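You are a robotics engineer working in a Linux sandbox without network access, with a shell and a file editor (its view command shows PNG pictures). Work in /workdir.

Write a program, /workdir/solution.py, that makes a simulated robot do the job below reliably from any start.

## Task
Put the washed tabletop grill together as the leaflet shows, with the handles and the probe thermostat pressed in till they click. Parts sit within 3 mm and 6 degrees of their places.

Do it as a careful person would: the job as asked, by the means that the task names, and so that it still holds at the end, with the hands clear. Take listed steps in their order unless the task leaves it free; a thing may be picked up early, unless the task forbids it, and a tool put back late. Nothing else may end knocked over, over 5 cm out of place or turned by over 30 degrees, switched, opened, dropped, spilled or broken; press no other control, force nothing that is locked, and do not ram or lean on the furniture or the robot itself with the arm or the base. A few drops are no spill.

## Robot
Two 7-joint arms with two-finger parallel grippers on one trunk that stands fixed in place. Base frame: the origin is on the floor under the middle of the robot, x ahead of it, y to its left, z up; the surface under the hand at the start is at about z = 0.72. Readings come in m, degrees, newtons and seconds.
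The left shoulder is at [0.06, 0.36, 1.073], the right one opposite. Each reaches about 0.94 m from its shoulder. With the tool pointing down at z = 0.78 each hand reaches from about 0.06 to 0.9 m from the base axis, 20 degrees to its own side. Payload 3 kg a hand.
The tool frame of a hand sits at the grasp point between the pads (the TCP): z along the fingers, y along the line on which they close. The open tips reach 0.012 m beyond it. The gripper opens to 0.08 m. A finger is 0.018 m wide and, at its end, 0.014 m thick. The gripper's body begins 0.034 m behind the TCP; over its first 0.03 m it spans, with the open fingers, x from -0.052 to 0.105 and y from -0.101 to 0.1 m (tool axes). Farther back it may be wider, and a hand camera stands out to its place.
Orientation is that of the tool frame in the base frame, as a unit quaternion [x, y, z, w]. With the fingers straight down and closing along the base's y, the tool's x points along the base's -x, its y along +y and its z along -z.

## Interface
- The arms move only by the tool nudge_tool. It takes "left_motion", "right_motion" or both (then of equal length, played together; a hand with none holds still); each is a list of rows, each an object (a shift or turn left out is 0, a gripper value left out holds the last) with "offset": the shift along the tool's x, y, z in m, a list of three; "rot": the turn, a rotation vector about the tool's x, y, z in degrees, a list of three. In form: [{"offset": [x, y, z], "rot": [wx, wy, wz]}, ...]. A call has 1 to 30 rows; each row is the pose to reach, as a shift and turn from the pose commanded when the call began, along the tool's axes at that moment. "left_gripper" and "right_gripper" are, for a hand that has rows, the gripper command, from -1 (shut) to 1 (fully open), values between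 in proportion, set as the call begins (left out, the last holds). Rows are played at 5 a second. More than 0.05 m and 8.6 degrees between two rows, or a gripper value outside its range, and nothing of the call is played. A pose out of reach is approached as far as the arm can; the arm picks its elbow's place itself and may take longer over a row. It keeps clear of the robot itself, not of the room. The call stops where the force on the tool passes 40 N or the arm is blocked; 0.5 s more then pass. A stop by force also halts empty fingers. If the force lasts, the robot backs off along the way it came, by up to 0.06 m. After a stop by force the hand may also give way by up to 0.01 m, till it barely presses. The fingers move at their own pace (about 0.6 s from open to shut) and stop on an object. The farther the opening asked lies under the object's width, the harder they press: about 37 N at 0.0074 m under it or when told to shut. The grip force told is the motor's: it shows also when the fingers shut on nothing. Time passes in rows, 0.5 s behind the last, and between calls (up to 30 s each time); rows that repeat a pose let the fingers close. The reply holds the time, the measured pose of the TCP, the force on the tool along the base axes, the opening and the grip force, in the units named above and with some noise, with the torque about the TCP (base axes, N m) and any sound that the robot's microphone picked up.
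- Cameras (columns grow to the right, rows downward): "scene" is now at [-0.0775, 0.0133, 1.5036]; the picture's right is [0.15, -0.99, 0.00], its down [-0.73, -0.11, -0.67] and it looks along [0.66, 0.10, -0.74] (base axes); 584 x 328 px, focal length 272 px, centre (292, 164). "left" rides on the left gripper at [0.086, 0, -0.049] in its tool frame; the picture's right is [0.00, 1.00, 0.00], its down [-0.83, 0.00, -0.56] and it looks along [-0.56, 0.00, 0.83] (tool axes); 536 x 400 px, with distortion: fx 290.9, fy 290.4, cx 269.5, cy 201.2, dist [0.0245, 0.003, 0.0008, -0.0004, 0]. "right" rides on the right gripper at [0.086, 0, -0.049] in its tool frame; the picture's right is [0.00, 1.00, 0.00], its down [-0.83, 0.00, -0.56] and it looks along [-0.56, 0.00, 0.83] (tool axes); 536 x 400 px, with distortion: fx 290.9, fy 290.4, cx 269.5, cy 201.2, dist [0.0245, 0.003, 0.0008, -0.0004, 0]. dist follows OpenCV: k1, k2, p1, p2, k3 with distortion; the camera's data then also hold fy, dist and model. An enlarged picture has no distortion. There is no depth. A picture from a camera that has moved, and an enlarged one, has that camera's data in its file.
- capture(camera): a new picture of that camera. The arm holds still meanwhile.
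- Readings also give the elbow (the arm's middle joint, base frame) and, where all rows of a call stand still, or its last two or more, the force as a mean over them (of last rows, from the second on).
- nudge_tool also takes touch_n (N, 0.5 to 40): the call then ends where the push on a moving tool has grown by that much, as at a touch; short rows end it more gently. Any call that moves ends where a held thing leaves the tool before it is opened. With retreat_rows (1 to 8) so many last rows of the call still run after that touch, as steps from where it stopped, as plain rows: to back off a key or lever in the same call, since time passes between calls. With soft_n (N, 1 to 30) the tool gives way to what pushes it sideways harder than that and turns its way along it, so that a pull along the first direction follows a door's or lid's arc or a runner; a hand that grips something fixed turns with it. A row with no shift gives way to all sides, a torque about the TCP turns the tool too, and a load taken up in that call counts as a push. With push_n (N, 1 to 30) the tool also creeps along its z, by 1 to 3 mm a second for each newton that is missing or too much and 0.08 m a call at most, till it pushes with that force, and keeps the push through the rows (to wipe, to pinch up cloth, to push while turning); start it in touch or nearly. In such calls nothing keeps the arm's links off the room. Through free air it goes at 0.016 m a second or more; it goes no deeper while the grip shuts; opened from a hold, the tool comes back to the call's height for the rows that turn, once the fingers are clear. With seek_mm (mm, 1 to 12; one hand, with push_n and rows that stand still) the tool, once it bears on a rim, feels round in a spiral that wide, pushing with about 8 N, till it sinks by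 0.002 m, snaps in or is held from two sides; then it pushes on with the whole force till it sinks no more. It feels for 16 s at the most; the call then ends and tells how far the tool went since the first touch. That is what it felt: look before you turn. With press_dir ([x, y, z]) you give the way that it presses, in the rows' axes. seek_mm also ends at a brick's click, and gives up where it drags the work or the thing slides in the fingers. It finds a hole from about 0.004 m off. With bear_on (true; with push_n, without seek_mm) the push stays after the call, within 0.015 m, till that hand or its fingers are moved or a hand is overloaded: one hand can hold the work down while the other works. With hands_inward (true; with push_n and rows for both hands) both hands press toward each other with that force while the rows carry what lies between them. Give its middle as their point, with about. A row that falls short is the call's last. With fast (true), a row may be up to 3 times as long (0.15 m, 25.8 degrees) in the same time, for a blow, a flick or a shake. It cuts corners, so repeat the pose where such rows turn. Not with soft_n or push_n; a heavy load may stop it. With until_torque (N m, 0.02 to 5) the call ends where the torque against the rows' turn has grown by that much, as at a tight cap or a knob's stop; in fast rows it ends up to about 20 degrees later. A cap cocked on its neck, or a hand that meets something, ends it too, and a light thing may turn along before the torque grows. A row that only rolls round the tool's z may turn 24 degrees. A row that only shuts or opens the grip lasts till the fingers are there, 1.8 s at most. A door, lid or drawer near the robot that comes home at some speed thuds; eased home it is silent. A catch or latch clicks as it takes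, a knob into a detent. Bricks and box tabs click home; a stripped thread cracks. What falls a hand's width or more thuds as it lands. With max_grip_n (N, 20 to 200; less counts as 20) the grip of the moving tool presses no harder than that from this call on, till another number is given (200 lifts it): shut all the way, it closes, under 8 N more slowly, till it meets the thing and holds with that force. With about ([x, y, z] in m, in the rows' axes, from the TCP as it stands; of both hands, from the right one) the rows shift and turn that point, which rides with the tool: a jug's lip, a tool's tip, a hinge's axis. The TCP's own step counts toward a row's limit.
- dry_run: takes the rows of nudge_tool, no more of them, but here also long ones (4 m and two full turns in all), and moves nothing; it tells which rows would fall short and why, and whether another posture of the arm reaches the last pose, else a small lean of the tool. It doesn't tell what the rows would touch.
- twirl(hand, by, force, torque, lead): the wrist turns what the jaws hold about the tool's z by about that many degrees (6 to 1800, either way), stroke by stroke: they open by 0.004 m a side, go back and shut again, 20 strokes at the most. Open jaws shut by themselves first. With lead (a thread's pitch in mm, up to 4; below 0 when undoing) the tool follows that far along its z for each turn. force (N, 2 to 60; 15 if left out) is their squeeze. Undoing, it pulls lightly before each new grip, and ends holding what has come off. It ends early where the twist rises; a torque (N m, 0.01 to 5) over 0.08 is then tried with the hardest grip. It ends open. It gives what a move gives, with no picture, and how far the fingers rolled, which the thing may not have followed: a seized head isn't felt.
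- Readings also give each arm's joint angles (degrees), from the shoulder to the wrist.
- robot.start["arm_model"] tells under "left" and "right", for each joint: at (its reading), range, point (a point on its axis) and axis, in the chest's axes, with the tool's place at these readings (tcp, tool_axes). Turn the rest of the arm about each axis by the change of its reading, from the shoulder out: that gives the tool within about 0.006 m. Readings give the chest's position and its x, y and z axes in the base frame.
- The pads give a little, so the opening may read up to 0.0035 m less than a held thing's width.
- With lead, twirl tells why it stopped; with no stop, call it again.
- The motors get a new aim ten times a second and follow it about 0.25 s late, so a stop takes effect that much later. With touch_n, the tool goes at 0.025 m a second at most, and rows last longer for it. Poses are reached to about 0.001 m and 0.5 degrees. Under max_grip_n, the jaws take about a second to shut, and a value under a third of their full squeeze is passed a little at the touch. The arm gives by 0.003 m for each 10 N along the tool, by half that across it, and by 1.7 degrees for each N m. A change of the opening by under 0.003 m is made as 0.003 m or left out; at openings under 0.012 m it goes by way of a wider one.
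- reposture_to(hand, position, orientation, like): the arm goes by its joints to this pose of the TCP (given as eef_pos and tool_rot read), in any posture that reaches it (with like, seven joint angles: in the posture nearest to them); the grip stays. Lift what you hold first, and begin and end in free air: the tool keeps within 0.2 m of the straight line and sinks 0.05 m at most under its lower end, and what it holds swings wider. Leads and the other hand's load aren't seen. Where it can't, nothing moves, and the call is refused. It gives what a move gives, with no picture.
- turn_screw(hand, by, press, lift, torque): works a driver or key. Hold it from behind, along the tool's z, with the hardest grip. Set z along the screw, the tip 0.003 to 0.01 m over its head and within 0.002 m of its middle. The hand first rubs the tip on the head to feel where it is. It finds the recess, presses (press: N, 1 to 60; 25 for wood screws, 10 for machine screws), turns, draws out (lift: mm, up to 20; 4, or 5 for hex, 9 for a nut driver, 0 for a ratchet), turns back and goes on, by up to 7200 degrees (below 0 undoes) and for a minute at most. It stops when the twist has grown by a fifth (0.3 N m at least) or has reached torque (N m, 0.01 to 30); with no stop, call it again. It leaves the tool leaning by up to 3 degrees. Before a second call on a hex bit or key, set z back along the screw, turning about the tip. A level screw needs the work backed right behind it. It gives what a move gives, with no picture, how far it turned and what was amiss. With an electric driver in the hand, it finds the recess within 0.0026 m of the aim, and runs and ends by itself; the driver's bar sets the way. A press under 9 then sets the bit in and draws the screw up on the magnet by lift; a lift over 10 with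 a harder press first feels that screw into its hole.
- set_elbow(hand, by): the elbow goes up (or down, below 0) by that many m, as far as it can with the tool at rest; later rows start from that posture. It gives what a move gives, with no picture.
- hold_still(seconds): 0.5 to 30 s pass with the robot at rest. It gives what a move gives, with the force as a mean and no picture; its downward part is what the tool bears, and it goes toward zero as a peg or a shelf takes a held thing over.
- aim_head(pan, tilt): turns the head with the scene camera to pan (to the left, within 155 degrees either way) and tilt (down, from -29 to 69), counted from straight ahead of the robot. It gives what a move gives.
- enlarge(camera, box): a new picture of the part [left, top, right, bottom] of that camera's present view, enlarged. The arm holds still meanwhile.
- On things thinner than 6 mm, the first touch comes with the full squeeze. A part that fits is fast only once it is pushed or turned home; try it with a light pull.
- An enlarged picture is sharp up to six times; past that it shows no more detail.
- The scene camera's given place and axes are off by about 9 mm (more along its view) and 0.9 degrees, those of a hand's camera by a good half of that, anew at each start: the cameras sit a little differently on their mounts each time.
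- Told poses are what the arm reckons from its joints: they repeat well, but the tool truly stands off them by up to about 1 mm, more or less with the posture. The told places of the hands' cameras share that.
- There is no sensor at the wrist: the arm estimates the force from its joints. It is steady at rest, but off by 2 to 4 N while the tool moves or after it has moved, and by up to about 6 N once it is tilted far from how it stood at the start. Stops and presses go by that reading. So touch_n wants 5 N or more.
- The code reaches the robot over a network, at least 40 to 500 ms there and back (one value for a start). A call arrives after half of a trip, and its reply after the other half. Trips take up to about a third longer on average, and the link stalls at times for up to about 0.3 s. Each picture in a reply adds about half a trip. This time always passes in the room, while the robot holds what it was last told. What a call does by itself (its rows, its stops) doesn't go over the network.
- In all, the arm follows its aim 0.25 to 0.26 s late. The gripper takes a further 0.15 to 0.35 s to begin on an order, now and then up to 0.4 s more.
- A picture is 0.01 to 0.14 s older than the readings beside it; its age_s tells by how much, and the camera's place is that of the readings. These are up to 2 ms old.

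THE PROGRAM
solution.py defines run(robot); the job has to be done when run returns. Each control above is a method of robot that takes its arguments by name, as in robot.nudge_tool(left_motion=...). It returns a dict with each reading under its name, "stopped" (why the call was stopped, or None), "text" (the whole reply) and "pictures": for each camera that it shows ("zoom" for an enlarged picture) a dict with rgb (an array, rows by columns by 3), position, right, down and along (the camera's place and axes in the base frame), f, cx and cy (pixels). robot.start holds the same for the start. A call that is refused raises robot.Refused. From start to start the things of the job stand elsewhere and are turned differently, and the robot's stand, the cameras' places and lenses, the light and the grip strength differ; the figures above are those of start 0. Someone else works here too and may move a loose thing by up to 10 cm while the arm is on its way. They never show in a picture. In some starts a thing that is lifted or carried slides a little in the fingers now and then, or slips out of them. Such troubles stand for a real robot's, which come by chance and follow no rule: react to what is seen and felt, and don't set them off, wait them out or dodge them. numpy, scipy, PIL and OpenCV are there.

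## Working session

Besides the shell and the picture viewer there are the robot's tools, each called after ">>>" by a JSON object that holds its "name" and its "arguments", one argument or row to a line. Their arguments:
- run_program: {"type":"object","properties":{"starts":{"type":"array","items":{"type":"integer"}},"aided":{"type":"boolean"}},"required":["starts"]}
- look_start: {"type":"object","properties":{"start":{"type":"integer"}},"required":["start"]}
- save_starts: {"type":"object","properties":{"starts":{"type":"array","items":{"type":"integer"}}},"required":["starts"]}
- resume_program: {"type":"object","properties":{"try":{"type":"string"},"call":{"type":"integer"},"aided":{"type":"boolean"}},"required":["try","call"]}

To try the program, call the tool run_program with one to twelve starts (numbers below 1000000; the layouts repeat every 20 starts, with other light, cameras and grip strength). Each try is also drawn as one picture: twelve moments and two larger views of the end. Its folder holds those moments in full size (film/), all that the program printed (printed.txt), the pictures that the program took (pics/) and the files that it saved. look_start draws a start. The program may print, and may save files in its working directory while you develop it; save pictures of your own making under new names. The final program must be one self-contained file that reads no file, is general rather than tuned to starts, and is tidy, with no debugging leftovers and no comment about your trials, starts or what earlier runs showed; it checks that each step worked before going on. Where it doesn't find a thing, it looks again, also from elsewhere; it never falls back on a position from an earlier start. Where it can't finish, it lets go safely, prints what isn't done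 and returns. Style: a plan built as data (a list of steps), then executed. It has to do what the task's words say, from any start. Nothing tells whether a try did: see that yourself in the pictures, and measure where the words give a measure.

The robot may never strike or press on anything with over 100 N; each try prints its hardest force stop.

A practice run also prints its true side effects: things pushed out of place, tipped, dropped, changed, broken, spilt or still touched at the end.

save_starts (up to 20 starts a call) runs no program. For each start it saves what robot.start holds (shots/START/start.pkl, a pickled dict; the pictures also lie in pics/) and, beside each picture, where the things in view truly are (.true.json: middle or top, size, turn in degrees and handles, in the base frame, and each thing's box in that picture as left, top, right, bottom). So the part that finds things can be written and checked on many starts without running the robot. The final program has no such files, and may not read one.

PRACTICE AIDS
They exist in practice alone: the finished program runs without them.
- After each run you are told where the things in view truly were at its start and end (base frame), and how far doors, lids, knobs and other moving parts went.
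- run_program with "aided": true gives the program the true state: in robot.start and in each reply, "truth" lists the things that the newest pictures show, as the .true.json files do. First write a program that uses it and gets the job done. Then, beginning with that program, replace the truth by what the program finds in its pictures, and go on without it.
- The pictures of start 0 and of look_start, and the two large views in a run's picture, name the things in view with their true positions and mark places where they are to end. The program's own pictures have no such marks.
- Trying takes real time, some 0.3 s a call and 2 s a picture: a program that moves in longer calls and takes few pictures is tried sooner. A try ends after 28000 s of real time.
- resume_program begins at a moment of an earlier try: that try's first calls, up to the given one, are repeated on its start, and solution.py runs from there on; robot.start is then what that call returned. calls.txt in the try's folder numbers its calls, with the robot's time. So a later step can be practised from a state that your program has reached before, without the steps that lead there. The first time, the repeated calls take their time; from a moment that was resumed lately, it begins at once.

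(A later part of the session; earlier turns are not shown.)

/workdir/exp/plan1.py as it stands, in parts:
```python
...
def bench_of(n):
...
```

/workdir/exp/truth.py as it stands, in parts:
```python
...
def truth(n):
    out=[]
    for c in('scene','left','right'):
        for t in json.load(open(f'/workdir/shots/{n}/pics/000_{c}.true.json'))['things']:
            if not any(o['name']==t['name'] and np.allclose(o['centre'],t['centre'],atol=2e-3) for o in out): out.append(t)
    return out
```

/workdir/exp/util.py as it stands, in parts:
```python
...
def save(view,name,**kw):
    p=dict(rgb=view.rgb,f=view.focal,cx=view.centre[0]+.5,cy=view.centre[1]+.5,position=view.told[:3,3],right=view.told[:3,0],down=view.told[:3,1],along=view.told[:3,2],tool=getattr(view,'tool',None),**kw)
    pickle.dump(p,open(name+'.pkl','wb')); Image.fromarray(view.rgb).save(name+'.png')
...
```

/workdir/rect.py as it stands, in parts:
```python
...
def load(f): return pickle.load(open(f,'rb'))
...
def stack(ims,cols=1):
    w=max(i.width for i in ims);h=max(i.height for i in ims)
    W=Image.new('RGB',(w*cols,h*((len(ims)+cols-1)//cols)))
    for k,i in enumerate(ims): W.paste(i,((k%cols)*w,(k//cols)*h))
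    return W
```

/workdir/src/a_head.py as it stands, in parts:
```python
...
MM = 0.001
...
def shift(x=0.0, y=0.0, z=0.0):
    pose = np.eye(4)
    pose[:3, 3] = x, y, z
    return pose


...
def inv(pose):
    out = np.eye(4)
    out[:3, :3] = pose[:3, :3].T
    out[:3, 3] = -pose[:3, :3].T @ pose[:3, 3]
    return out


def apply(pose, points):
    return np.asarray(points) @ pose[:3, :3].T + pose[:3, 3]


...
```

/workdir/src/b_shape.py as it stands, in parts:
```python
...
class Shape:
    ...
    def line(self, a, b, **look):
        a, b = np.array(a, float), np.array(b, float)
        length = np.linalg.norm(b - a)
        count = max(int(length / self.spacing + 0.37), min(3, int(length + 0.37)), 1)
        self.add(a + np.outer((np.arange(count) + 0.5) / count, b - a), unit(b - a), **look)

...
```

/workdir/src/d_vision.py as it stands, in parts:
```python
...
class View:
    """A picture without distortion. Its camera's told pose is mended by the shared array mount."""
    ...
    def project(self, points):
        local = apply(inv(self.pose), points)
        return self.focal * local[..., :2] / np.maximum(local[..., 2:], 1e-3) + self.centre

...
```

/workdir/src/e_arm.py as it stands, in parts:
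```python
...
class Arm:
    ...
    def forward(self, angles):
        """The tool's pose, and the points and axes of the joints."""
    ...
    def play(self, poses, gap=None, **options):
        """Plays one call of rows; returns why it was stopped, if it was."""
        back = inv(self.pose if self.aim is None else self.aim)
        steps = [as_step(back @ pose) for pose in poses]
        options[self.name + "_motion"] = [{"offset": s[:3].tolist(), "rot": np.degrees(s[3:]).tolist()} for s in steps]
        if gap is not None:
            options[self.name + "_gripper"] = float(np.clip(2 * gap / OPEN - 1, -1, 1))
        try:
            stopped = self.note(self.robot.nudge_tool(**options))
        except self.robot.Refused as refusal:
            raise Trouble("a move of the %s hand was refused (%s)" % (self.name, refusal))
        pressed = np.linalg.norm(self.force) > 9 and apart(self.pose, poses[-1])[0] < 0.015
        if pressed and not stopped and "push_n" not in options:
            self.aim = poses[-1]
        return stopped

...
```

>>> {"name": "run_program", "arguments": {
  "starts": [2,4,5,7,8,9,11,13,15,16,17,19]
}}

```text
start 2: the program ran to its end; ended at 1567 s after 572 calls; force stops 0; side effects: none; picture: runs/012_start2/film.png
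truly, at the start (base frame, m): grill housing middle [0.665, 0.265, 0.751], turned -90.0 degrees; cooking plate middle [0.589, 0.616, 0.739], turned -84.0 degrees; heat reflector middle [0.767, 0.634, 0.735], turned -84.0 degrees; insulator middle [0.65, 0.05, 0.739], turned -90.0 degrees; insulator middle [0.65, 0.007, 0.739], turned -90.0 degrees; insulator middle [0.594, 0.088, 0.728], turned 3.0 degrees; insulator middle [0.65, -0.079, 0.739], turned -90.0 degrees; heating element middle [0.813, -0.053, 0.737], turned 74.0 degrees; grease chute middle [0.65, -0.128, 0.739], turned -90.0 degrees; grease cup middle [0.555, -0.075, 0.739], turned -90.0 degrees; bun warmer middle [0.68, -0.228, 0.733], turned 173.0 degrees; long splash guard middle [0.855, 0.24, 0.759], turned -96.0 degrees; sloped splash guard middle [0.83, 0.243, 0.759], turned -96.0 degrees; sloped splash guard middle [0.805, 0.245, 0.759], turned -96.0 degrees; carrying handle middle [0.705, 0.018, 0.751], turned 0.0 degrees; carrying handle middle [0.705, -0.092, 0.751], turned 0.0 degrees
truly, at the end (base frame, m): grill housing middle [0.665, 0.265, 0.751], turned -90.0 degrees; cooking plate middle [0.589, 0.616, 0.739], turned -84.0 degrees; heat reflector middle [0.667, 0.265, 0.767], turned -90.0 degrees; insulator middle [0.611, 0.36, 0.773], turned -162.0 degrees; insulator middle [0.72, 0.36, 0.773], turned -79.0 degrees; insulator middle [0.594, 0.088, 0.728], turned 3.0 degrees; insulator middle [0.72, 0.17, 0.773], turned -169.0 degrees; heating element middle [0.813, -0.053, 0.737], turned 74.0 degrees; grease chute middle [0.575, 0.266, 0.771], turned -90.0 degrees; grease cup middle [0.554, -0.075, 0.739], turned -90.0 degrees; bun warmer middle [0.68, -0.228, 0.733], turned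 173.0 degrees; long splash guard middle [0.855, 0.24, 0.759], turned -96.0 degrees; sloped splash guard middle [0.83, 0.243, 0.759], turned -96.0 degrees; sloped splash guard middle [0.805, 0.245, 0.759], turned -96.0 degrees; carrying handle middle [0.705, 0.018, 0.751], turned 0.0 degrees; carrying handle middle [0.705, -0.092, 0.751], turned 0.0 degrees
Stopped, since the insulator is not where it was. Not put in: insulator, heating element, cooking plate, carrying handle, carrying handle, sloped splash guard, sloped splash guard, long splash guard, bun warmer, probe thermostat, grease cup.

start 4: the program ran to its end; ended at 937 s after 322 calls; force stops 1, the hardest at 40 N; side effects: none; picture: runs/012_start4/film.png
truly, at the start (base frame, m): grill housing middle [0.565, 0.115, 0.751], turned -90.0 degrees; cooking plate middle [0.495, 0.505, 0.739], turned -108.0 degrees; heat reflector middle [0.665, 0.449, 0.735], turned -108.0 degrees; insulator middle [0.545, -0.111, 0.739], turned -87.0 degrees; insulator middle [0.643, -0.066, 0.728], turned -10.0 degrees; insulator middle [0.55, -0.197, 0.739], turned -87.0 degrees; insulator middle [0.552, -0.24, 0.739], turned -87.0 degrees; heating element middle [0.685, -0.189, 0.737], turned -87.0 degrees; grease chute middle [0.555, -0.289, 0.739], turned -87.0 degrees; grease cup middle [0.433, -0.249, 0.739], turned 15.0 degrees; bun warmer middle [0.573, -0.342, 0.736], turned 3.0 degrees; long splash guard middle [0.766, 0.077, 0.759], turned -91.0 degrees; sloped splash guard middle [0.741, 0.078, 0.759], turned -91.0 degrees; sloped splash guard middle [0.716, 0.078, 0.759], turned -91.0 degrees; carrying handle middle [0.602, -0.14, 0.751], turned 3.0 degrees; carrying handle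 middle [0.608, -0.25, 0.751], turned 3.0 degrees
truly, at the end (base frame, m): grill housing middle [0.565, 0.115, 0.751], turned -90.0 degrees; cooking plate middle [0.495, 0.505, 0.739], turned -108.0 degrees; heat reflector middle [0.565, 0.115, 0.767], turned -90.0 degrees; insulator middle [0.51, 0.21, 0.773], turned 8.0 degrees; insulator middle [0.643, -0.066, 0.728], turned -10.0 degrees; heating element middle [0.685, -0.189, 0.737], turned -87.0 degrees; grease chute middle [0.476, 0.116, 0.771], turned -90.0 degrees; grease cup middle [0.433, -0.249, 0.739], turned 15.0 degrees; bun warmer middle [0.573, -0.342, 0.736], turned 3.0 degrees; long splash guard middle [0.766, 0.077, 0.759], turned -91.0 degrees; sloped splash guard middle [0.741, 0.078, 0.759], turned -91.0 degrees; sloped splash guard middle [0.716, 0.078, 0.759], turned -91.0 degrees; carrying handle middle [0.602, -0.14, 0.751], turned 3.0 degrees; carrying handle middle [0.608, -0.25, 0.751], turned 3.0 degrees; probe thermostat middle [0.454, -0.137, 0.743], turned -87.0 degrees; plate drying board middle [0.574, 0.479, 0.723], turned -108.0 degrees
Stopped, since the left hand could not go on (stopped in row 21 (left hand): the force on the tool passed its limit at 40 N (the readings are from after the stop); the commanded pose is now the measured one). Not put in: insulator, heating element, cooking plate, carrying handle, carrying handle, sloped splash guard, sloped splash guard, long splash guard, bun warmer, probe thermostat, grease cup.

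start 5: the program ran to its end; ended at 1140 s after 509 calls; force stops 0; side effects: none; picture: runs/012_start5/film.png
truly, at the start (base frame, m): grill housing middle [0.515, 0.065, 0.751], turned -90.0 degrees; cooking plate middle [0.435, 0.406, 0.739], turned -86.0 degrees; heat reflector middle [0.649, 0.468, 0.735], turned -86.0 degrees; insulator middle [0.483, -0.137, 0.739], turned 88.0 degrees; insulator middle [0.512, -0.194, 0.739], turned -172.0 degrees; insulator middle [0.5, -0.236, 0.739], turned -90.0 degrees; insulator middle [0.5, -0.279, 0.739], turned -90.0 degrees; heating element middle [0.68, -0.376, 0.734], turned 92.0 degrees; grease chute middle [0.513, -0.323, 0.739], turned 85.0 degrees; grease cup middle [0.406, -0.282, 0.739], turned -130.0 degrees; bun warmer middle [0.47, -0.439, 0.733], turned 18.0 degrees; long splash guard middle [0.698, 0.068, 0.759], turned -89.0 degrees; sloped splash guard middle [0.673, 0.067, 0.759], turned -89.0 degrees; sloped splash guard middle [0.648, 0.066, 0.759], turned -89.0 degrees; carrying handle middle [0.555, -0.182, 0.751], turned 0.0 degrees; carrying handle middle [0.555, -0.292, 0.751], turned 0.0 degrees
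truly, at the end (base frame, m): grill housing middle [0.515, 0.065, 0.751], turned -90.0 degrees; cooking plate middle [0.515, 0.064, 0.79], turned -90.0 degrees; heat reflector middle [0.515, 0.064, 0.767], turned -90.0 degrees; grease chute middle [0.426, 0.065, 0.771], turned 90.0 degrees; grease cup middle [0.406, -0.282, 0.739], turned -130.0 degrees; bun warmer middle [0.47, -0.439, 0.733], turned 18.0 degrees; long splash guard middle [0.601, 0.064, 0.799], turned -90.0 degrees; sloped splash guard middle [0.519, -0.063, 0.799], turned 0.0 degrees; sloped splash guard middle [0.52, 0.193, 0.799], turned 0.0 degrees; carrying handle middle [0.515, 0.218, 0.782], turned -90.0 degrees; carrying handle middle [0.515, -0.088, 0.782], turned -90.0 degrees; probe thermostat middle [0.407, -0.17, 0.743], turned -90.0 degrees; plate drying board middle [0.518, 0.412, 0.723], turned -86.0 degrees; fittings drying board middle [0.515, -0.27, 0.729], turned -90.0 degrees
Stopped, since no bun warmer is to be found. Not put in: bun warmer, probe thermostat, grease cup.

start 7: the program ran to its end; ended at 1238 s after 622 calls; force stops 1, the hardest at 43 N; side effects: none; picture: runs/012_start7/film.png
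truly, at the start (base frame, m): grill housing middle [0.565, 0.165, 0.751], turned -90.0 degrees; cooking plate middle [0.493, 0.541, 0.739], turned -92.0 degrees; heat reflector middle [0.66, 0.564, 0.735], turned -93.0 degrees; insulator middle [0.569, -0.038, 0.739], turned 21.0 degrees; insulator middle [0.538, -0.18, 0.739], turned 22.0 degrees; insulator middle [0.55, -0.136, 0.739], turned -90.0 degrees; insulator middle [0.533, -0.041, 0.739], turned 37.0 degrees; heating element middle [0.686, -0.136, 0.737], turned -90.0 degrees; grease chute middle [0.432, 0.006, 0.733], turned 68.0 degrees; grease cup middle [0.454, -0.175, 0.739], turned -90.0 degrees; bun warmer middle [0.565, -0.282, 0.736], turned 0.0 degrees; long splash guard middle [0.764, 0.161, 0.759], turned -93.0 degrees; sloped splash guard middle [0.739, 0.163, 0.759], turned -93.0 degrees; sloped splash guard middle [0.714, 0.164, 0.759], turned -93.0 degrees; carrying handle middle [0.605, -0.082, 0.751], turned 0.0 degrees; carrying handle middle [0.605, -0.192, 0.751], turned 0.0 degrees
truly, at the end (base frame, m): grill housing middle [0.564, 0.165, 0.751], turned -90.0 degrees; cooking plate middle [0.563, 0.164, 0.79], turned -90.0 degrees; heat reflector middle [0.565, 0.164, 0.767], turned -90.0 degrees; insulator middle [0.509, 0.07, 0.773], turned 82.0 degrees; insulator middle [0.62, 0.069, 0.773], turned -169.0 degrees; insulator middle [0.51, 0.26, 0.773], turned -42.0 degrees; heating element middle [0.566, 0.165, 0.771], turned -90.0 degrees; grease chute middle [0.474, 0.165, 0.771], turned 90.0 degrees; grease cup middle [0.454, -0.175, 0.739], turned -90.0 degrees; bun warmer middle [0.608, 0.166, 0.826], turned -90.0 degrees; long splash guard middle [0.653, 0.165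, 0.799], turned -90.0 degrees; sloped splash guard middle [0.569, 0.036, 0.799], turned 0.0 degrees; sloped splash guard middle [0.569, 0.291, 0.799], turned 0.0 degrees; carrying handle middle [0.564, 0.318, 0.782], turned 90.0 degrees; carrying handle middle [0.564, 0.012, 0.782], turned -90.0 degrees; probe thermostat middle [0.505, -0.106, 0.743], turned -92.0 degrees
Stopped, since the left hand could not go on (stopped in row 22 (left hand): the force on the tool passed its limit at 43 N (the readings are from after the stop); the commanded pose is now the measured one). Not put in: probe thermostat, grease cup.

start 8: the program ran to its end; ended at 450 s after 195 calls; force stops 2, the hardest at 40 N; side effects: none; picture: runs/012_start8/film.png
truly, at the start (base frame, m): grill housing middle [0.565, 0.265, 0.751], turned -90.0 degrees; cooking plate middle [0.488, 0.607, 0.739], turned -86.0 degrees; heat reflector middle [0.701, 0.611, 0.735], turned 93.0 degrees; insulator middle [0.504, 0.089, 0.728], turned 178.0 degrees; insulator middle [0.535, 0.012, 0.739], turned 86.0 degrees; insulator middle [0.55, -0.036, 0.739], turned -90.0 degrees; insulator middle [0.55, -0.079, 0.739], turned -90.0 degrees; heating element middle [0.694, -0.046, 0.737], turned 103.0 degrees; grease chute middle [0.55, -0.128, 0.739], turned -90.0 degrees; grease cup middle [0.455, -0.075, 0.739], turned -90.0 degrees; bun warmer middle [0.565, -0.182, 0.736], turned 0.0 degrees; long splash guard middle [0.755, 0.305, 0.759], turned -84.0 degrees; sloped splash guard middle [0.73, 0.302, 0.759], turned -84.0 degrees; sloped splash guard middle [0.705, 0.3, 0.759], turned -84.0 degrees; carrying handle middle [0.605, 0.018, 0.751], turned 0.0 degrees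; carrying handle middle [0.605, -0.092, 0.751], turned 0.0 degrees
truly, at the end (base frame, m): grill housing middle [0.565, 0.265, 0.751], turned -90.0 degrees; cooking plate middle [0.488, 0.607, 0.739], turned -86.0 degrees; heat reflector middle [0.566, 0.264, 0.767], turned -90.0 degrees; insulator middle [0.504, 0.089, 0.728], turned 178.0 degrees; heating element middle [0.694, -0.046, 0.737], turned 103.0 degrees; grease chute middle [0.476, 0.265, 0.771], turned -90.0 degrees; grease cup middle [0.454, -0.075, 0.739], turned -90.0 degrees; bun warmer middle [0.565, -0.182, 0.736], turned 0.0 degrees; long splash guard middle [0.755, 0.305, 0.759], turned -84.0 degrees; sloped splash guard middle [0.73, 0.302, 0.759], turned -84.0 degrees; sloped splash guard middle [0.705, 0.3, 0.759], turned -84.0 degrees; carrying handle middle [0.605, 0.018, 0.751], turned 0.0 degrees; carrying handle middle [0.605, -0.092, 0.751], turned 0.0 degrees; probe thermostat middle [0.457, 0.03, 0.743], turned -90.0 degrees; fittings drying board middle [0.565, -0.07, 0.729], turned -90.0 degrees; plate drying board middle [0.57, 0.613, 0.723], turned -86.0 degrees
Stopped, since the right hand could not go on (stopped in row 10 (right hand): the force on the tool passed its limit at 40 N (the readings are from after the stop); the commanded pose is now the measured one). Not put in: insulator, heating element, cooking plate, carrying handle, carrying handle, sloped splash guard, sloped splash guard, long splash guard, bun warmer, probe thermostat, grease cup.
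The right hand is not clear, since the right hand could not go on (stopped in row 2 (right hand): the force on the tool passed its limit at 40 N (the readings are from after the stop); the commanded pose is now the measured one).

start 9: the program ran to its end; ended at 924 s after 476 calls; force stops 0; side effects: none; picture: runs/012_start9/film.png
truly, at the start (base frame, m): grill housing middle [0.565, 0.215, 0.751], turned -90.0 degrees; cooking plate middle [0.481, 0.562, 0.739], turned -98.0 degrees; heat reflector middle [0.659, 0.538, 0.735], turned -98.0 degrees; insulator middle [0.55, 0.0, 0.739], turned -90.0 degrees; insulator middle [0.55, -0.043, 0.739], turned -90.0 degrees; insulator middle [0.531, -0.092, 0.739], turned 52.0 degrees; insulator middle [0.55, -0.129, 0.739], turned -90.0 degrees; heating element middle [0.686, -0.085, 0.737], turned -90.0 degrees; grease chute middle [0.55, -0.178, 0.739], turned -90.0 degrees; grease cup middle [0.455, -0.125, 0.739], turned -90.0 degrees; bun warmer middle [0.565, -0.232, 0.736], turned 0.0 degrees; long splash guard middle [0.758, 0.18, 0.759], turned -97.0 degrees; sloped splash guard middle [0.733, 0.183, 0.759], turned -97.0 degrees; sloped splash guard middle [0.708, 0.186, 0.759], turned -97.0 degrees; carrying handle middle [0.605, -0.032, 0.751], turned 0.0 degrees; carrying handle middle [0.605, -0.142, 0.751], turned 0.0 degrees
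truly, at the end (base frame, m): grill housing middle [0.566, 0.214, 0.751], turned -90.0 degrees; cooking plate middle [0.57, 0.216, 0.79], turned -90.0 degrees; heat reflector middle [0.567, 0.214, 0.767], turned -90.0 degrees; insulator middle [0.51, 0.309, 0.773], turned -109.0 degrees; insulator middle [0.512, 0.119, 0.773], turned 86.0 degrees; heating element middle [0.565, 0.213, 0.771], turned -89.0 degrees; grease chute middle [0.477, 0.214, 0.771], turned -89.0 degrees; grease cup middle [0.492, 0.215, 0.743], turned -90.0 degrees; bun warmer middle [0.608, 0.216, 0.826], turned -90.0 degrees; long splash guard middle [0.655, 0.214, 0.799], turned 90.0 degrees; sloped splash guard middle [0.571, 0.086, 0.799], turned 0.0 degrees; sloped splash guard middle [0.569, 0.343, 0.799], turned 0.0 degrees; carrying handle middle [0.567, 0.061, 0.782], turned -90.0 degrees; carrying handle middle [0.565, 0.367, 0.782], turned 90.0 degrees; probe thermostat middle [0.449, 0.126, 0.748], turned -90.0 degrees; plate drying board middle [0.564, 0.551, 0.723], turned -98.0 degrees

start 11: the program ran to its end; ended at 669 s after 326 calls; force stops 1, the hardest at 40 N; side effects: none; picture: runs/012_start11/film.png
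truly, at the start (base frame, m): grill housing middle [0.665, 0.115, 0.751], turned -90.0 degrees; cooking plate middle [0.593, 0.535, 0.739], turned -111.0 degrees; heat reflector middle [0.786, 0.436, 0.735], turned -95.0 degrees; insulator middle [0.697, -0.113, 0.739], turned 45.0 degrees; insulator middle [0.746, -0.074, 0.733], turned 20.0 degrees; insulator middle [0.679, -0.195, 0.739], turned -89.0 degrees; insulator middle [0.68, -0.238, 0.739], turned -89.0 degrees; heating element middle [0.815, -0.193, 0.737], turned -89.0 degrees; grease chute middle [0.68, -0.287, 0.739], turned -89.0 degrees; grease cup middle [0.584, -0.235, 0.739], turned -89.0 degrees; bun warmer middle [0.696, -0.341, 0.736], turned 1.0 degrees; long splash guard middle [0.861, 0.061, 0.759], turned -96.0 degrees; sloped splash guard middle [0.836, 0.064, 0.759], turned -96.0 degrees; sloped splash guard middle [0.811, 0.066, 0.759], turned -96.0 degrees; carrying handle middle [0.734, -0.14, 0.751], turned 1.0 degrees; carrying handle middle [0.735, -0.25, 0.751], turned 1.0 degrees
truly, at the end (base frame, m): grill housing middle [0.666, 0.115, 0.751], turned -90.0 degrees; cooking plate middle [0.625, 0.293, 0.778], turned -91.0 degrees; heat reflector middle [0.666, 0.115, 0.767], turned -90.0 degrees; insulator middle [0.611, 0.21, 0.773], turned 33.0 degrees; insulator middle [0.611, 0.02, 0.773], turned 112.0 degrees; insulator middle [0.721, 0.21, 0.773], turned -3.0 degrees; insulator middle [0.72, 0.019, 0.773], turned -26.0 degrees; heating element middle [0.666, 0.114, 0.771], turned -90.0 degrees; grease chute middle [0.578, 0.114, 0.771], turned -90.0 degrees; grease cup middle [0.584, -0.235, 0.739], turned -89.0 degrees; bun warmer middle [0.696, -0.341, 0.736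], turned 1.0 degrees; long splash guard middle [0.861, 0.061, 0.759], turned -96.0 degrees; sloped splash guard middle [0.836, 0.064, 0.759], turned -96.0 degrees; sloped splash guard middle [0.811, 0.066, 0.759], turned -96.0 degrees; carrying handle middle [0.734, -0.14, 0.751], turned 1.0 degrees; carrying handle middle [0.735, -0.25, 0.751], turned 1.0 degrees
Stopped, since the left hand could not go on (stopped in row 11 (left hand): the force on the tool passed its limit at 40 N (the readings are from after the stop); the commanded pose is now the measured one). Not put in: cooking plate, carrying handle, carrying handle, sloped splash guard, sloped splash guard, long splash guard, bun warmer, probe thermostat, grease cup.

start 13: the program ran to its end; ended at 731 s after 376 calls; force stops 0; side effects: none; picture: runs/012_start13/film.png
truly, at the start (base frame, m): grill housing middle [0.515, 0.215, 0.751], turned -90.0 degrees; cooking plate middle [0.39, 0.621, 0.738], turned 84.0 degrees; heat reflector middle [0.626, 0.54, 0.735], turned -79.0 degrees; insulator middle [0.457, -0.206, 0.739], turned -45.0 degrees; insulator middle [0.515, -0.014, 0.739], turned -145.0 degrees; insulator middle [0.415, -0.196, 0.739], turned 72.0 degrees; insulator middle [0.606, -0.197, 0.739], turned 167.0 degrees; heating element middle [0.636, -0.086, 0.737], turned -90.0 degrees; grease chute middle [0.527, -0.223, 0.739], turned -58.0 degrees; grease cup middle [0.404, -0.125, 0.739], turned -90.0 degrees; bun warmer middle [0.492, -0.323, 0.73], turned -166.0 degrees; long splash guard middle [0.71, 0.233, 0.759], turned -89.0 degrees; sloped splash guard middle [0.685, 0.232, 0.759], turned -89.0 degrees; sloped splash guard middle [0.66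, 0.232, 0.759], turned -89.0 degrees; carrying handle middle [0.555, -0.032, 0.751], turned 0.0 degrees; carrying handle middle [0.555, -0.142, 0.751], turned 0.0 degrees
truly, at the end (base frame, m): grill housing middle [0.515, 0.215, 0.751], turned -90.0 degrees; cooking plate middle [0.427, 0.555, 0.739], turned 63.0 degrees; heat reflector middle [0.516, 0.214, 0.767], turned -90.0 degrees; insulator middle [0.461, 0.12, 0.773], turned -109.0 degrees; insulator middle [0.461, 0.31, 0.773], turned -52.0 degrees; insulator middle [0.57, 0.31, 0.773], turned -112.0 degrees; insulator middle [0.57, 0.119, 0.773], turned 118.0 degrees; heating element middle [0.516, 0.214, 0.771], turned -89.0 degrees; grease chute middle [0.425, 0.215, 0.771], turned 89.0 degrees; grease cup middle [0.404, -0.125, 0.739], turned -90.0 degrees; bun warmer middle [0.492, -0.323, 0.73], turned -166.0 degrees; long splash guard middle [0.71, 0.233, 0.759], turned -89.0 degrees; sloped splash guard middle [0.685, 0.232, 0.759], turned -89.0 degrees; sloped splash guard middle [0.66, 0.232, 0.759], turned -89.0 degrees; carrying handle middle [0.555, -0.032, 0.751], turned 0.0 degrees; carrying handle middle [0.555, -0.142, 0.751], turned 0.0 degrees
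Stopped, since the cooking plate slipped out of the fingers. Not put in: cooking plate, carrying handle, carrying handle, sloped splash guard, sloped splash guard, long splash guard, bun warmer, probe thermostat, grease cup.

start 15: the program ran to its end; ended at 1004 s after 511 calls; force stops 0; side effects: none; picture: runs/012_start15/film.png
truly, at the start (base frame, m): grill housing middle [0.665, 0.265, 0.751], turned -90.0 degrees; cooking plate middle [0.611, 0.642, 0.739], turned -95.0 degrees; heat reflector middle [0.789, 0.628, 0.735], turned -95.0 degrees; insulator middle [0.627, 0.051, 0.739], turned 140.0 degrees; insulator middle [0.636, -0.037, 0.739], turned 98.0 degrees; insulator middle [0.67, -0.039, 0.739], turned -100.0 degrees; insulator middle [0.657, -0.079, 0.739], turned -86.0 degrees; heating element middle [0.84, -0.138, 0.734], turned 94.0 degrees; grease chute middle [0.66, -0.128, 0.739], turned -86.0 degrees; grease cup middle [0.561, -0.082, 0.739], turned -86.0 degrees; bun warmer middle [0.653, -0.243, 0.733], turned -151.0 degrees; long splash guard middle [0.853, 0.307, 0.759], turned -88.0 degrees; sloped splash guard middle [0.828, 0.306, 0.759], turned -88.0 degrees; sloped splash guard middle [0.803, 0.306, 0.759], turned -88.0 degrees; carrying handle middle [0.705, 0.022, 0.751], turned 4.0 degrees; carrying handle middle [0.713, -0.088, 0.751], turned 4.0 degrees
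truly, at the end (base frame, m): grill housing middle [0.665, 0.265, 0.751], turned -90.0 degrees; cooking plate middle [0.664, 0.265, 0.79], turned -90.0 degrees; heat reflector middle [0.666, 0.265, 0.767], turned -90.0 degrees; insulator middle [0.61, 0.361, 0.773], turned -178.0 degrees; insulator middle [0.72, 0.36, 0.773], turned 117.0 degrees; insulator middle [0.72, 0.171, 0.773], turned -53.0 degrees; insulator middle [0.61, 0.17, 0.773], turned -180.0 degrees; heating element middle [0.664, 0.264, 0.771], turned -90.0 degrees; grease chute middle [0.577, 0.264, 0.771], turned -90.0 degrees; grease cup middle [0.592, 0.266, 0.743], turned -90.0 degrees; bun warmer middle [0.708, 0.264, 0.826], turned 90.0 degrees; long splash guard middle [0.756, 0.265, 0.799], turned -90.0 degrees; sloped splash guard middle [0.671, 0.133, 0.799], turned 0.0 degrees; sloped splash guard middle [0.67, 0.392, 0.799], turned 0.0 degrees; carrying handle middle [0.665, 0.418, 0.782], turned 90.0 degrees; carrying handle middle [0.665, 0.112, 0.782], turned 90.0 degrees

start 16: the program ran to its end; ended at 703 s after 364 calls; force stops 0; side effects: none; picture: runs/012_start16/film.png
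truly, at the start (base frame, m): grill housing middle [0.665, 0.165, 0.751], turned -90.0 degrees; cooking plate middle [0.582, 0.527, 0.739], turned -83.0 degrees; heat reflector middle [0.76, 0.55, 0.735], turned -83.0 degrees; insulator middle [0.669, -0.025, 0.733], turned -168.0 degrees; insulator middle [0.637, -0.108, 0.739], turned 44.0 degrees; insulator middle [0.648, -0.143, 0.739], turned -91.0 degrees; insulator middle [0.647, -0.186, 0.739], turned -91.0 degrees; heating element middle [0.784, -0.144, 0.737], turned -91.0 degrees; grease chute middle [0.647, -0.235, 0.739], turned -91.0 degrees; grease cup middle [0.538, -0.181, 0.739], turned 54.0 degrees; bun warmer middle [0.594, -0.317, 0.733], turned -179.0 degrees; long splash guard middle [0.861, 0.158, 0.759], turned -88.0 degrees; sloped splash guard middle [0.836, 0.158, 0.759], turned -88.0 degrees; sloped splash guard middle [0.811, 0.157, 0.759], turned -88.0 degrees; carrying handle middle [0.704, -0.09, 0.751], turned -1.0 degrees; carrying handle middle [0.702, -0.2, 0.751], turned -1.0 degrees
truly, at the end (base frame, m): grill housing middle [0.665, 0.165, 0.751], turned -90.0 degrees; cooking plate middle [0.6, 0.526, 0.739], turned -85.0 degrees; heat reflector middle [0.666, 0.164, 0.767], turned -90.0 degrees; insulator middle [0.72, 0.259, 0.773], turned -6.0 degrees; insulator middle [0.721, 0.07, 0.773], turned 144.0 degrees; insulator middle [0.61, 0.26, 0.773], turned -67.0 degrees; heating element middle [0.664, 0.165, 0.771], turned -89.0 degrees; grease cup middle [0.538, -0.181, 0.739], turned 54.0 degrees; bun warmer middle [0.594, -0.317, 0.733], turned -179.0 degrees; long splash guard middle [0.861, 0.158, 0.759], turned -88.0 degrees; sloped splash guard middle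 [0.836, 0.158, 0.759], turned -88.0 degrees; sloped splash guard middle [0.811, 0.157, 0.759], turned -88.0 degrees; carrying handle middle [0.704, -0.09, 0.751], turned -1.0 degrees; carrying handle middle [0.702, -0.2, 0.751], turned -1.0 degrees; probe thermostat middle [0.556, -0.076, 0.743], turned -91.0 degrees; plate drying board middle [0.664, 0.538, 0.723], turned -83.0 degrees
Stopped, since the cooking plate slipped out of the fingers. Not put in: cooking plate, carrying handle, carrying handle, sloped splash guard, sloped splash guard, long splash guard, bun warmer, probe thermostat, grease cup.

start 17: the program ran to its end; ended at 1402 s after 668 calls; force stops 1, the hardest at 40 N; side effects: none; picture: runs/012_start17/film.png
truly, at the start (base frame, m): grill housing middle [0.515, 0.215, 0.751], turned -90.0 degrees; cooking plate middle [0.417, 0.545, 0.739], turned -84.0 degrees; heat reflector middle [0.595, 0.564, 0.735], turned -84.0 degrees; insulator middle [0.498, -0.028, 0.739], turned 67.0 degrees; insulator middle [0.417, 0.025, 0.733], turned -120.0 degrees; insulator middle [0.506, -0.099, 0.739], turned -90.0 degrees; insulator middle [0.506, -0.142, 0.739], turned -90.0 degrees; heating element middle [0.684, -0.146, 0.737], turned -100.0 degrees; grease chute middle [0.506, -0.191, 0.739], turned -90.0 degrees; grease cup middle [0.407, -0.15, 0.739], turned -173.0 degrees; bun warmer middle [0.463, -0.298, 0.73], turned -21.0 degrees; long splash guard middle [0.714, 0.167, 0.759], turned -94.0 degrees; sloped splash guard middle [0.689, 0.169, 0.759], turned -94.0 degrees; sloped splash guard middle [0.664, 0.17, 0.759], turned -94.0 degrees; carrying handle middle [0.56, -0.044, 0.751], turned 0.0 degrees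; carrying handle middle [0.561, -0.154, 0.751], turned 0.0 degrees
truly, at the end (base frame, m): grill housing middle [0.515, 0.215, 0.751], turned -90.0 degrees; cooking plate middle [0.515, 0.215, 0.79], turned -90.0 degrees; heat reflector middle [0.515, 0.216, 0.767], turned -91.0 degrees; insulator middle [0.46, 0.31, 0.773], turned -23.0 degrees; insulator middle [0.46, 0.119, 0.773], turned 167.0 degrees; insulator middle [0.57, 0.119, 0.773], turned -95.0 degrees; heating element middle [0.515, 0.214, 0.771], turned -90.0 degrees; grease chute middle [0.425, 0.214, 0.771], turned -90.0 degrees; grease cup middle [0.407, -0.15, 0.739], turned -173.0 degrees; bun warmer middle [0.463, -0.298, 0.73], turned -21.0 degrees; long splash guard middle [0.602, 0.215, 0.799], turned 90.0 degrees; sloped splash guard middle [0.711, 0.169, 0.758], turned -98.0 degrees; sloped splash guard middle [0.521, 0.346, 0.799], turned 0.0 degrees; carrying handle middle [0.515, 0.368, 0.782], turned 90.0 degrees; carrying handle middle [0.515, 0.062, 0.782], turned 90.0 degrees; probe thermostat middle [0.413, -0.033, 0.743], turned -90.0 degrees
Stopped, since the left hand could not go on (stopped in row 22 (left hand): the force on the tool passed its limit at 40 N (the readings are from after the stop); the commanded pose is now the measured one). Not put in: bun warmer, probe thermostat, grease cup.

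start 19: the program ran to its end; ended at 555 s after 229 calls; force stops 1, the hardest at 40 N; side effects: none; picture: runs/012_start19/film.png
truly, at the start (base frame, m): grill housing middle [0.665, 0.065, 0.751], turned -90.0 degrees; cooking plate middle [0.581, 0.407, 0.739], turned -83.0 degrees; heat reflector middle [0.758, 0.43, 0.735], turned -83.0 degrees; insulator middle [0.661, -0.151, 0.739], turned -85.0 degrees; insulator middle [0.664, -0.194, 0.739], turned -85.0 degrees; insulator middle [0.604, -0.362, 0.739], turned -36.0 degrees; insulator middle [0.671, -0.28, 0.739], turned -85.0 degrees; heating element middle [0.803, -0.225, 0.737], turned -85.0 degrees; grease chute middle [0.676, -0.328, 0.739], turned -85.0 degrees; grease cup middle [0.575, -0.269, 0.739], turned 13.0 degrees; bun warmer middle [0.739, -0.417, 0.73], turned -170.0 degrees; long splash guard middle [0.866, 0.082, 0.759], turned -89.0 degrees; sloped splash guard middle [0.841, 0.082, 0.759], turned -89.0 degrees; sloped splash guard middle [0.816, 0.081, 0.759], turned -89.0 degrees; carrying handle middle [0.718, -0.178, 0.751], turned 5.0 degrees; carrying handle middle [0.727, -0.288, 0.751], turned 5.0 degrees
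truly, at the end (base frame, m): grill housing middle [0.665, 0.065, 0.751], turned -90.0 degrees; cooking plate middle [0.581, 0.407, 0.739], turned -83.0 degrees; heat reflector middle [0.758, 0.43, 0.735], turned -83.0 degrees; insulator middle [0.661, -0.151, 0.739], turned -85.0 degrees; insulator middle [0.664, -0.194, 0.739], turned -85.0 degrees; insulator middle [0.604, -0.362, 0.739], turned -36.0 degrees; insulator middle [0.671, -0.28, 0.739], turned -85.0 degrees; heating element middle [0.803, -0.225, 0.737], turned -85.0 degrees; grease chute middle [0.676, -0.328, 0.739], turned -85.0 degrees; grease cup middle [0.575, -0.269, 0.739], turned 13.0 degrees; bun warmer middle [0.739, -0.417, 0.73], turned -170.0 degrees; long splash guard middle [0.866, 0.082, 0.759], turned -89.0 degrees; sloped splash guard middle [0.841, 0.082, 0.759], turned -89.0 degrees; sloped splash guard middle [0.816, 0.081, 0.759], turned -89.0 degrees; carrying handle middle [0.718, -0.178, 0.751], turned 5.0 degrees; carrying handle middle [0.727, -0.288, 0.751], turned 5.0 degrees
Stopped, since the left hand could not go on (stopped in row 11 (left hand): the force on the tool passed its limit at 40 N (the readings are from after the stop); the commanded pose is now the measured one). Not put in: grease chute, heat reflector, insulator, insulator, insulator, insulator, heating element, cooking plate, carrying handle, carrying handle, sloped splash guard, sloped splash guard, long splash guard, bun warmer, probe thermostat, grease cup.
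```

```bash
cd /workdir; for s in 4 7 8 11 17 19; do echo "== $s"; grep -B3 "passed its limit" runs/012_start$s/log.txt | grep -v FIT | cut -c1-215 | sed 's/stopped in row/ROW/; s/the force on the tool passed.*/40N/; s/  */ /g' | head -5; done
```

```text
== 4
 #317 t917 l go<move<travel n22 g80.0 err [-0.2 -0.1 -0.3 -0.1 -0.1 -0.2] F [ 0.1 -1.3 2.2] gap 80.1 q [ -2 -9 -9 154 -22 38 -68] 
 #319 t924 l go<move<travel n22 g80.0 err [-0.2 -0.2 0.6 0. -0.1 -0.1] F [-0.4 -2.2 1.4] gap 80.1 q [ -7 -11 1 155 17 41 55] 
 RECOGNISE insulator v [39, 40] [] missing 1 scores [np.float64(0.39), np.float64(0.39), np.float64(0.35), np.float64(0.33), np.float64(0.33), np.float64(0.33)] 6s
 #321 t934 l go<move<travel n22 g80.0 err [-17.6 -22.9 -2.6 0.8 -2.1 -11.4] F [-1.1 -2.9 1.4] gap 80.1 q [-20 27 -3 104 -11 48 -79] ROW 21 (left hand): 40N
== 7
 #616 t1220 l go<move<travel n22 g80.0 err [-0.3 -0.4 -0.3 -0.1 0.2 -0.1] F [ 1.1 -0.6 2. ] gap 80.0 q [ 1 23 -12 110 -10 49 -78] 
 #618 t1226 l go<move<travel n22 g80.0 err [ 0. 0.3 -0.3 -0.1 -0.1 0. ] F [-0.7 -1.3 1. ] gap 80.0 q [ 13 26 -25 107 25 57 50] 
 RECOGNISE probe thermostat v [55, 56] [] missing 1 scores [np.float64(0.35), np.float64(0.25), np.float64(0.25)] 3s
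 #620 t1233 l go<move<travel n22 g80.0 err [-13.6 -1.5 3.7 -1.7 2.7 -2.6] F [ 0.5 -1.1 1.3] gap 80.0 q [ -9 4 -29 140 -21 30 -92] ROW 22 (left hand): 40N
== 8
 #190 t441 r go<move<travel n12 g80.0 err [ 0.9 -0.3 1.3 0. 0.3 -0.2] F [-2.1 -0.6 -0.7] gap 79.8 q [ 17 18 19 132 3 41 33] 
 #192 t445 r go<move<travel n12 g80.0 err [ 0.2 -0.5 -0.2 -0.1 0.2 0.3] F [0.2 0.4 0.5] gap 79.8 q [ 16 19 23 132 -21 44 -19] 
 #194 t448 r go<move<travel n12 g80.0 err [ 54.8 62.4 13.2 3.9 -0. -15.2] F [-2.7 4.3 1.1] gap 79.8 q [ 2 32 8 106 -7 55 -3] ROW 10 (right hand): 40N
 #195 t450 r go<move<travel n10 g80.0 err [-223.1 180.4 166.7 2.3 12. -16.4] F [-1.8 2. -0.6] gap 79.8 q [ 2 30 7 108 -7 54 -3] ROW 2 (right hand): 40N
== 11
 #321 t657 r go<move<travel n22 g80.0 err [-0.1 0.9 0.1 -0.2 0.1 -0.1] F [ 0. -1.3 0.7] gap 79.9 q [ 15 42 -22 83 30 64 57] 
 RECOGNISE cooking plate v [35, 36] [] missing 1 scores [np.float64(0.24), np.float64(0.23), np.float64(0.18)] 3s
 #323 t662 r go<move<travel n12 g80.0 err [ 0.3 -0.9 -1.5 -0.1 0.3 -0. ] F [ 0.6 -1.4 0.3] gap 79.9 q [ 14 -31 -29 153 -17 56 -2] 
 #325 t666 l go<move<travel n12 g80.0 err [-10.8 -14.1 -10.7 0.3 -0.8 -6.5] F [-0.3 -0.4 0.4] gap 80.0 q [-14 11 -13 130 -13 39 -86] ROW 11 (left hand): 40N
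== 17
 #662 t1386 l go<move<travel n3 err [-10.4 -2.3 4. -1.2 2.3 -0.6] F [ -4.8 -31.9 -9.1] gap 80.0 q 
 #664 t1391 l go<move<travel n22 g80.0 err [-0.5 -0.8 0.4 0.2 -0.1 0.2] F [ 0.1 0.6 -0.4] gap 80.0 q [-26 6 -20 134 10 51 22] 
 RECOGNISE bun warmer v [73, 74] [] missing 1 scores [np.float64(0.31), np.float64(0.27), np.float64(0.27)] 2s
 #666 t1398 l go<move<travel n22 g80.0 err [ -6. -11.3 -0.2 -0.8 1.1 -8.6] F [-1.6 -1. 0.2] gap 80.0 q [-31 28 -2 105 -17 44 -87] ROW 22 (left hand): 40N
== 19
 RECOGNISE grease chute v [29, 30] [] missing 1 scores [np.float64(0.49), np.float64(0.48), np.float64(0.46)] 13s
 #227 t549 r go<move<travel n12 g80.0 err [ 0.1 0.2 -0.8 0.1 -0.2 0.1] F [-0.1 -0.9 -1.1] gap 80.0 q [-30 -28 15 154 9 53 -22] 
 #228 t552 l go<move<travel n12 g80.0 err [-10.3 -21.4 -15.7 0.6 -1.2 -10.1] F [ 0.4 -2. -0.5] gap 80.0 q [ 6 8 -29 133 -10 39 -80] ROW 11 (left hand): 40N
```

```bash
cd /workdir; for s in 2 4 5 7 8 9 11 13 15 16 17 19; do echo "== $s $(tail -1 runs/012_start$s/log.txt)"; grep "^STEP\|TROUBLE" runs/012_start$s/log.txt | awk '/^STEP/{st=$2} /TROUBLE/{print "  s" st, $0}' | sed 's/TROUBLE //; s/Lost(//; s/Trouble(//' | cut -c1-100 | head -12; done
```

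```text
== 2 END t 1566 real 2168 calls 572
  s5  'the insulator slipped out of the fingers') call 268
  s5  'the insulator did not come between the fingers as it should') call 322
  s5  'the insulator is not where it was') call 411
  s5  'the insulator is not where it was') call 458
  s5  'the insulator is not where it was') call 569
== 4 END t 937 real 1356 calls 322
== 5 END t 1140 real 1658 calls 509
== 7 END t 1238 real 1814 calls 622
  s7  'the cooking plate slipped out of the fingers') call 224
  s7  'the cooking plate cannot be made out in the fingers') call 243
  s14  'the probe thermostat is not where it was') call 421
== 8 END t 450 real 838 calls 195
== 9 END t 924 real 1445 calls 476
  s7  'the cooking plate cannot be made out in the fingers') call 212
  s12  'the long splash guard is not free to be grasped') call 345
== 11 END t 669 real 1103 calls 326
  s6  'the heating element slipped out of the fingers') call 206
  s7  'the cooking plate slipped out of the fingers') call 244
  s7  'the cooking plate slipped out of the fingers') call 261
== 13 END t 731 real 1098 calls 376
  s0  'the grease chute is not where it was') call 47
  s7  'the cooking plate slipped out of the fingers') call 224
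  s7  'the cooking plate slipped out of the fingers') call 240
  s7  'the cooking plate slipped out of the fingers') call 256
  s7  'the cooking plate slipped out of the fingers') call 273
  s7  'the cooking plate slipped out of the fingers') call 289
  s7  'the cooking plate slipped out of the fingers') call 305
  s7  'the cooking plate slipped out of the fingers') call 322
  s7  'the cooking plate slipped out of the fingers') call 339
  s7  'the cooking plate slipped out of the fingers') call 355
  s7  'the cooking plate slipped out of the fingers') call 372
== 15 END t 1004 real 1534 calls 511
  s1  'the heat reflector slipped out of the fingers') call 83
== 16 END t 704 real 1100 calls 364
  s7  'the cooking plate slipped out of the fingers') call 215
  s7  'the cooking plate slipped out of the fingers') call 232
  s7  'the cooking plate is not free to be grasped') call 243
  s7  'the cooking plate slipped out of the fingers') call 261
  s7  'the cooking plate slipped out of the fingers') call 277
  s7  'the cooking plate slipped out of the fingers') call 294
  s7  'the cooking plate slipped out of the fingers') call 310
  s7  'the cooking plate slipped out of the fingers') call 327
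  s7  'the cooking plate slipped out of the fingers') call 343
  s7  'the cooking plate slipped out of the fingers') call 360
== 17 END t 1402 real 2047 calls 668
  s7  'the cooking plate slipped out of the fingers') call 210
  s7  'the cooking plate slipped out of the fingers') call 230
  s7  'the cooking plate slipped out of the fingers') call 250
  s9  'the carrying handle is not free to be grasped') call 308
  s11  'the sloped splash guard is not free to be grasped') call 364
  s11  'the sloped splash guard cannot be made out in the fingers') call 430
  s12  'the long splash guard is not where it was') call 467
== 19 END t 555 real 944 calls 229
```

```bash
cd /workdir; cat > tmp/w.py <<'E'
from exp.plan1 import *
for n,a,q in ((4,1,[-20,27,-3,104,-11,48,-79]),(7,1,[-9,4,-29,140,-21,30,-92]),(11,1,[-14,11,-13,130,-13,39,-86]),(17,1,[-31,28,-2,105,-17,44,-87]),(19,1,[6,8,-29,133,-10,39,-80]),(8,0,[2,32,8,106,-7,55,-3])):
    job=bench_of(n); arm=job.arms[a]; T,P,_=arm.forward(np.array(q,float)); H=job.bench.housing
    print(n,'tcp',T[:3,3],'rel',apply(inv(H),T[:3,3])*1000,'z',T[:3,2],'cam',apply(inv(H)@T,(0.086,0,-.06))*1000,'elbow',P[3],'wrist',P[5])
E
./py tmp/w.py; grep -n "#66[0-4]" runs/012_start17/log.txt | cut -c1-200; sed -n '316,323p' runs/012_start4/calls.txt | cut -c1-250
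```

```text
4 tcp [0.65 0.63 0.92] rel [ 89.72 516.96 204.38] z [-0.04  0.16 -0.99] cam [ 54.14 583.09 277.56] elbow [0.26 0.44 1.32] wrist [0.58 0.57 1.13]
7 tcp [0.45 0.68 0.93] rel [-112.76  519.31  209.62] z [-0.02  0.25 -0.97] cam [-138.11  583.11  288.89] elbow [0.15 0.41 1.38] wrist [0.37 0.6  1.12]
11 tcp [0.53 0.62 0.92] rel [-134.73  505.14  198.23] z [-0.07  0.17 -0.98] cam [-160.46  573.92  273.08] elbow [0.19 0.41 1.37] wrist [0.46 0.56 1.12]
17 tcp [0.6  0.74 0.91] rel [ 85.35 523.86 192.8 ] z [-0.06  0.22 -0.97] cam [ 54.67 586.91 270.77] elbow [0.25 0.48 1.31] wrist [0.53 0.66 1.11]
19 tcp [0.53 0.58 0.93] rel [-130.65  515.89  211.65] z [-0.05  0.17 -0.98] cam [-163.9   582.23  285.75] elbow [0.18 0.39 1.38] wrist [0.46 0.52 1.14]
8 tcp [ 0.65 -0.27  0.85] rel [  84.25 -531.57  128.5 ] z [-0.21 -0.06 -0.98] cam [  16.52 -552.38  205.8 ] elbow [ 0.3  -0.34  1.3 ] wrist [ 0.61 -0.27  1.07]
736:   #661 t1384 l go<move<travel n22 g80.0  err [-10.3  -2.3   4.2  -1.1   2.2  -0.6] F [ -4.7 -31.8  -8.8] gap 80.0 q [ -31    5  -16  142  -24   27 -101]  
737:   #662 t1386 l go<move<travel n3   err [-10.4  -2.3   4.   -1.2   2.3  -0.6] F [ -4.8 -31.9  -9.1] gap 80.0 q   
738:   #664 t1391 l go<move<travel n22 g80.0  err [-0.5 -0.8  0.4  0.2 -0.1  0.2] F [ 0.1  0.6 -0.4] gap 80.0 q [-26   6 -20 134  10  51  22]  
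316 907.5 s enlarge
317 917.2 s nudge_tool
318 917.8 s enlarge
319 923.5 s nudge_tool
320 924.0 s enlarge
321 933.5 s nudge_tool
322 936.8 s nudge_tool
```

View /workdir/runs/012_start8/film.png

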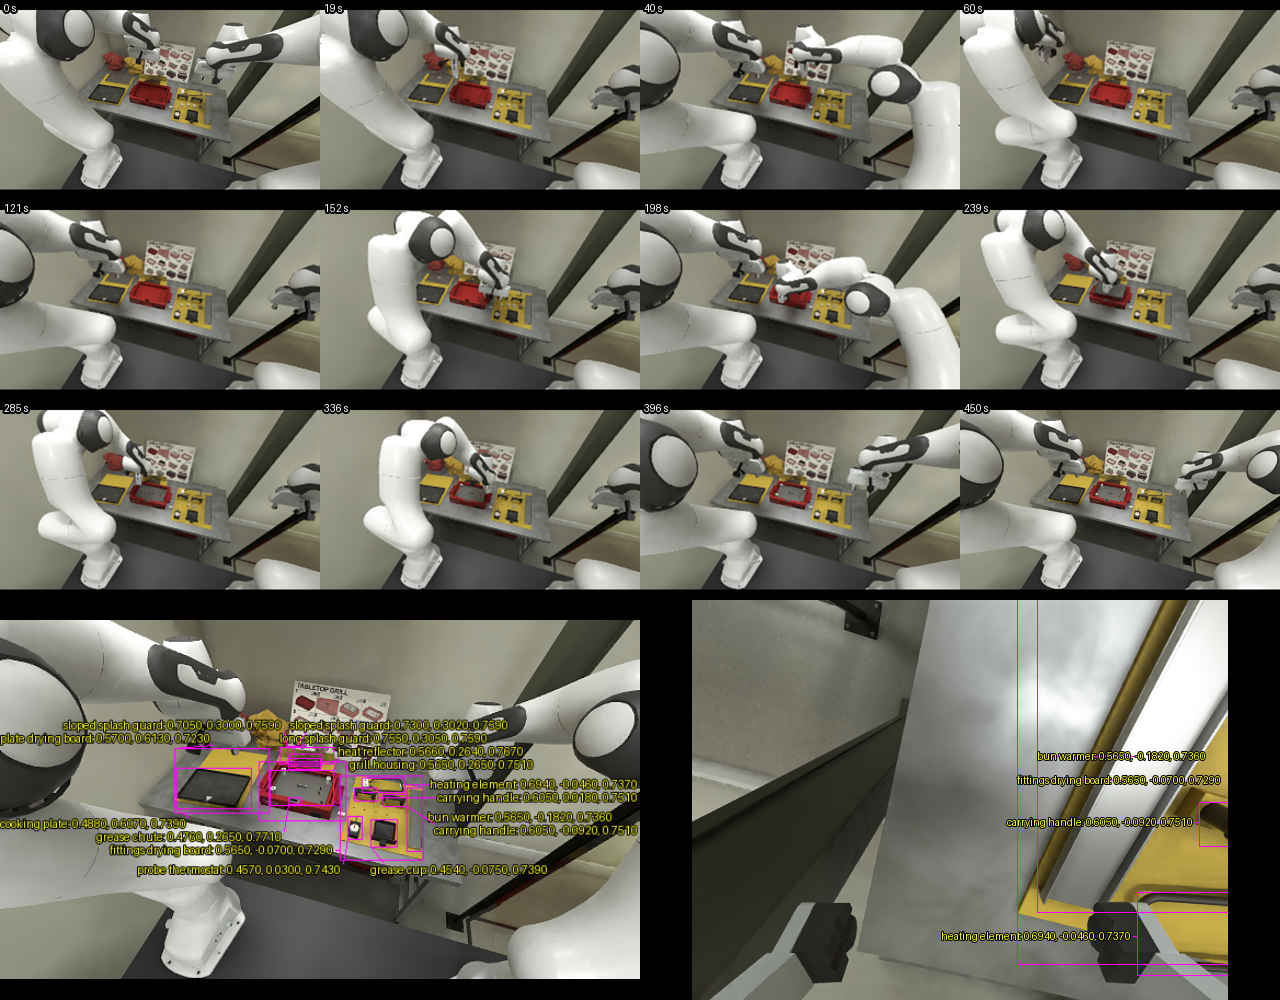

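```bash
cd /workdir; cat > tmp/w.py <<'E'
from dev import *
from exp.truth import truth
ims=[]
for n in (5,0):
    s=pickle.load(open(f'shots/{n}/start.pkl','rb')); v=View(s['pictures']['scene']); h=[t for t in truth(n) if t['name']=='grill housing'][0]['centre']; H=shift(h[0],h[1],.72)
    im=Image.fromarray((255*(v.rgb/255.)**.6).astype('u1')).resize((1168,656),Image.LANCZOS); d=ImageDraw.Draw(im)
    def L(a,b,c): p=(v.project(apply(H,np.array([a,b])*MM))+.5)*2; d.line(p.ravel().tolist(),fill=c)
    for x in(-216,0,100,255):
        L((x,-620,-720),(x,-620,400),(255,0,0)); d.text(tuple((v.project(apply(H,np.array((x,-620,300))*MM))+.5)*2),str(x),fill=(255,255,0))
    for z in(-720,0): L((-600,-620,z),(600,-620,z),(0,255,255)); L((-600,610,z),(600,610,z),(0,255,255))
    L((-216,-600,0),(-216,600,0),(0,255,0));L((255,-600,0),(255,600,0),(0,255,0))
    ims.append(im)
stack(ims).save('tmp/a.png')
E
./py tmp/w.py
```

```text
(no output)
```

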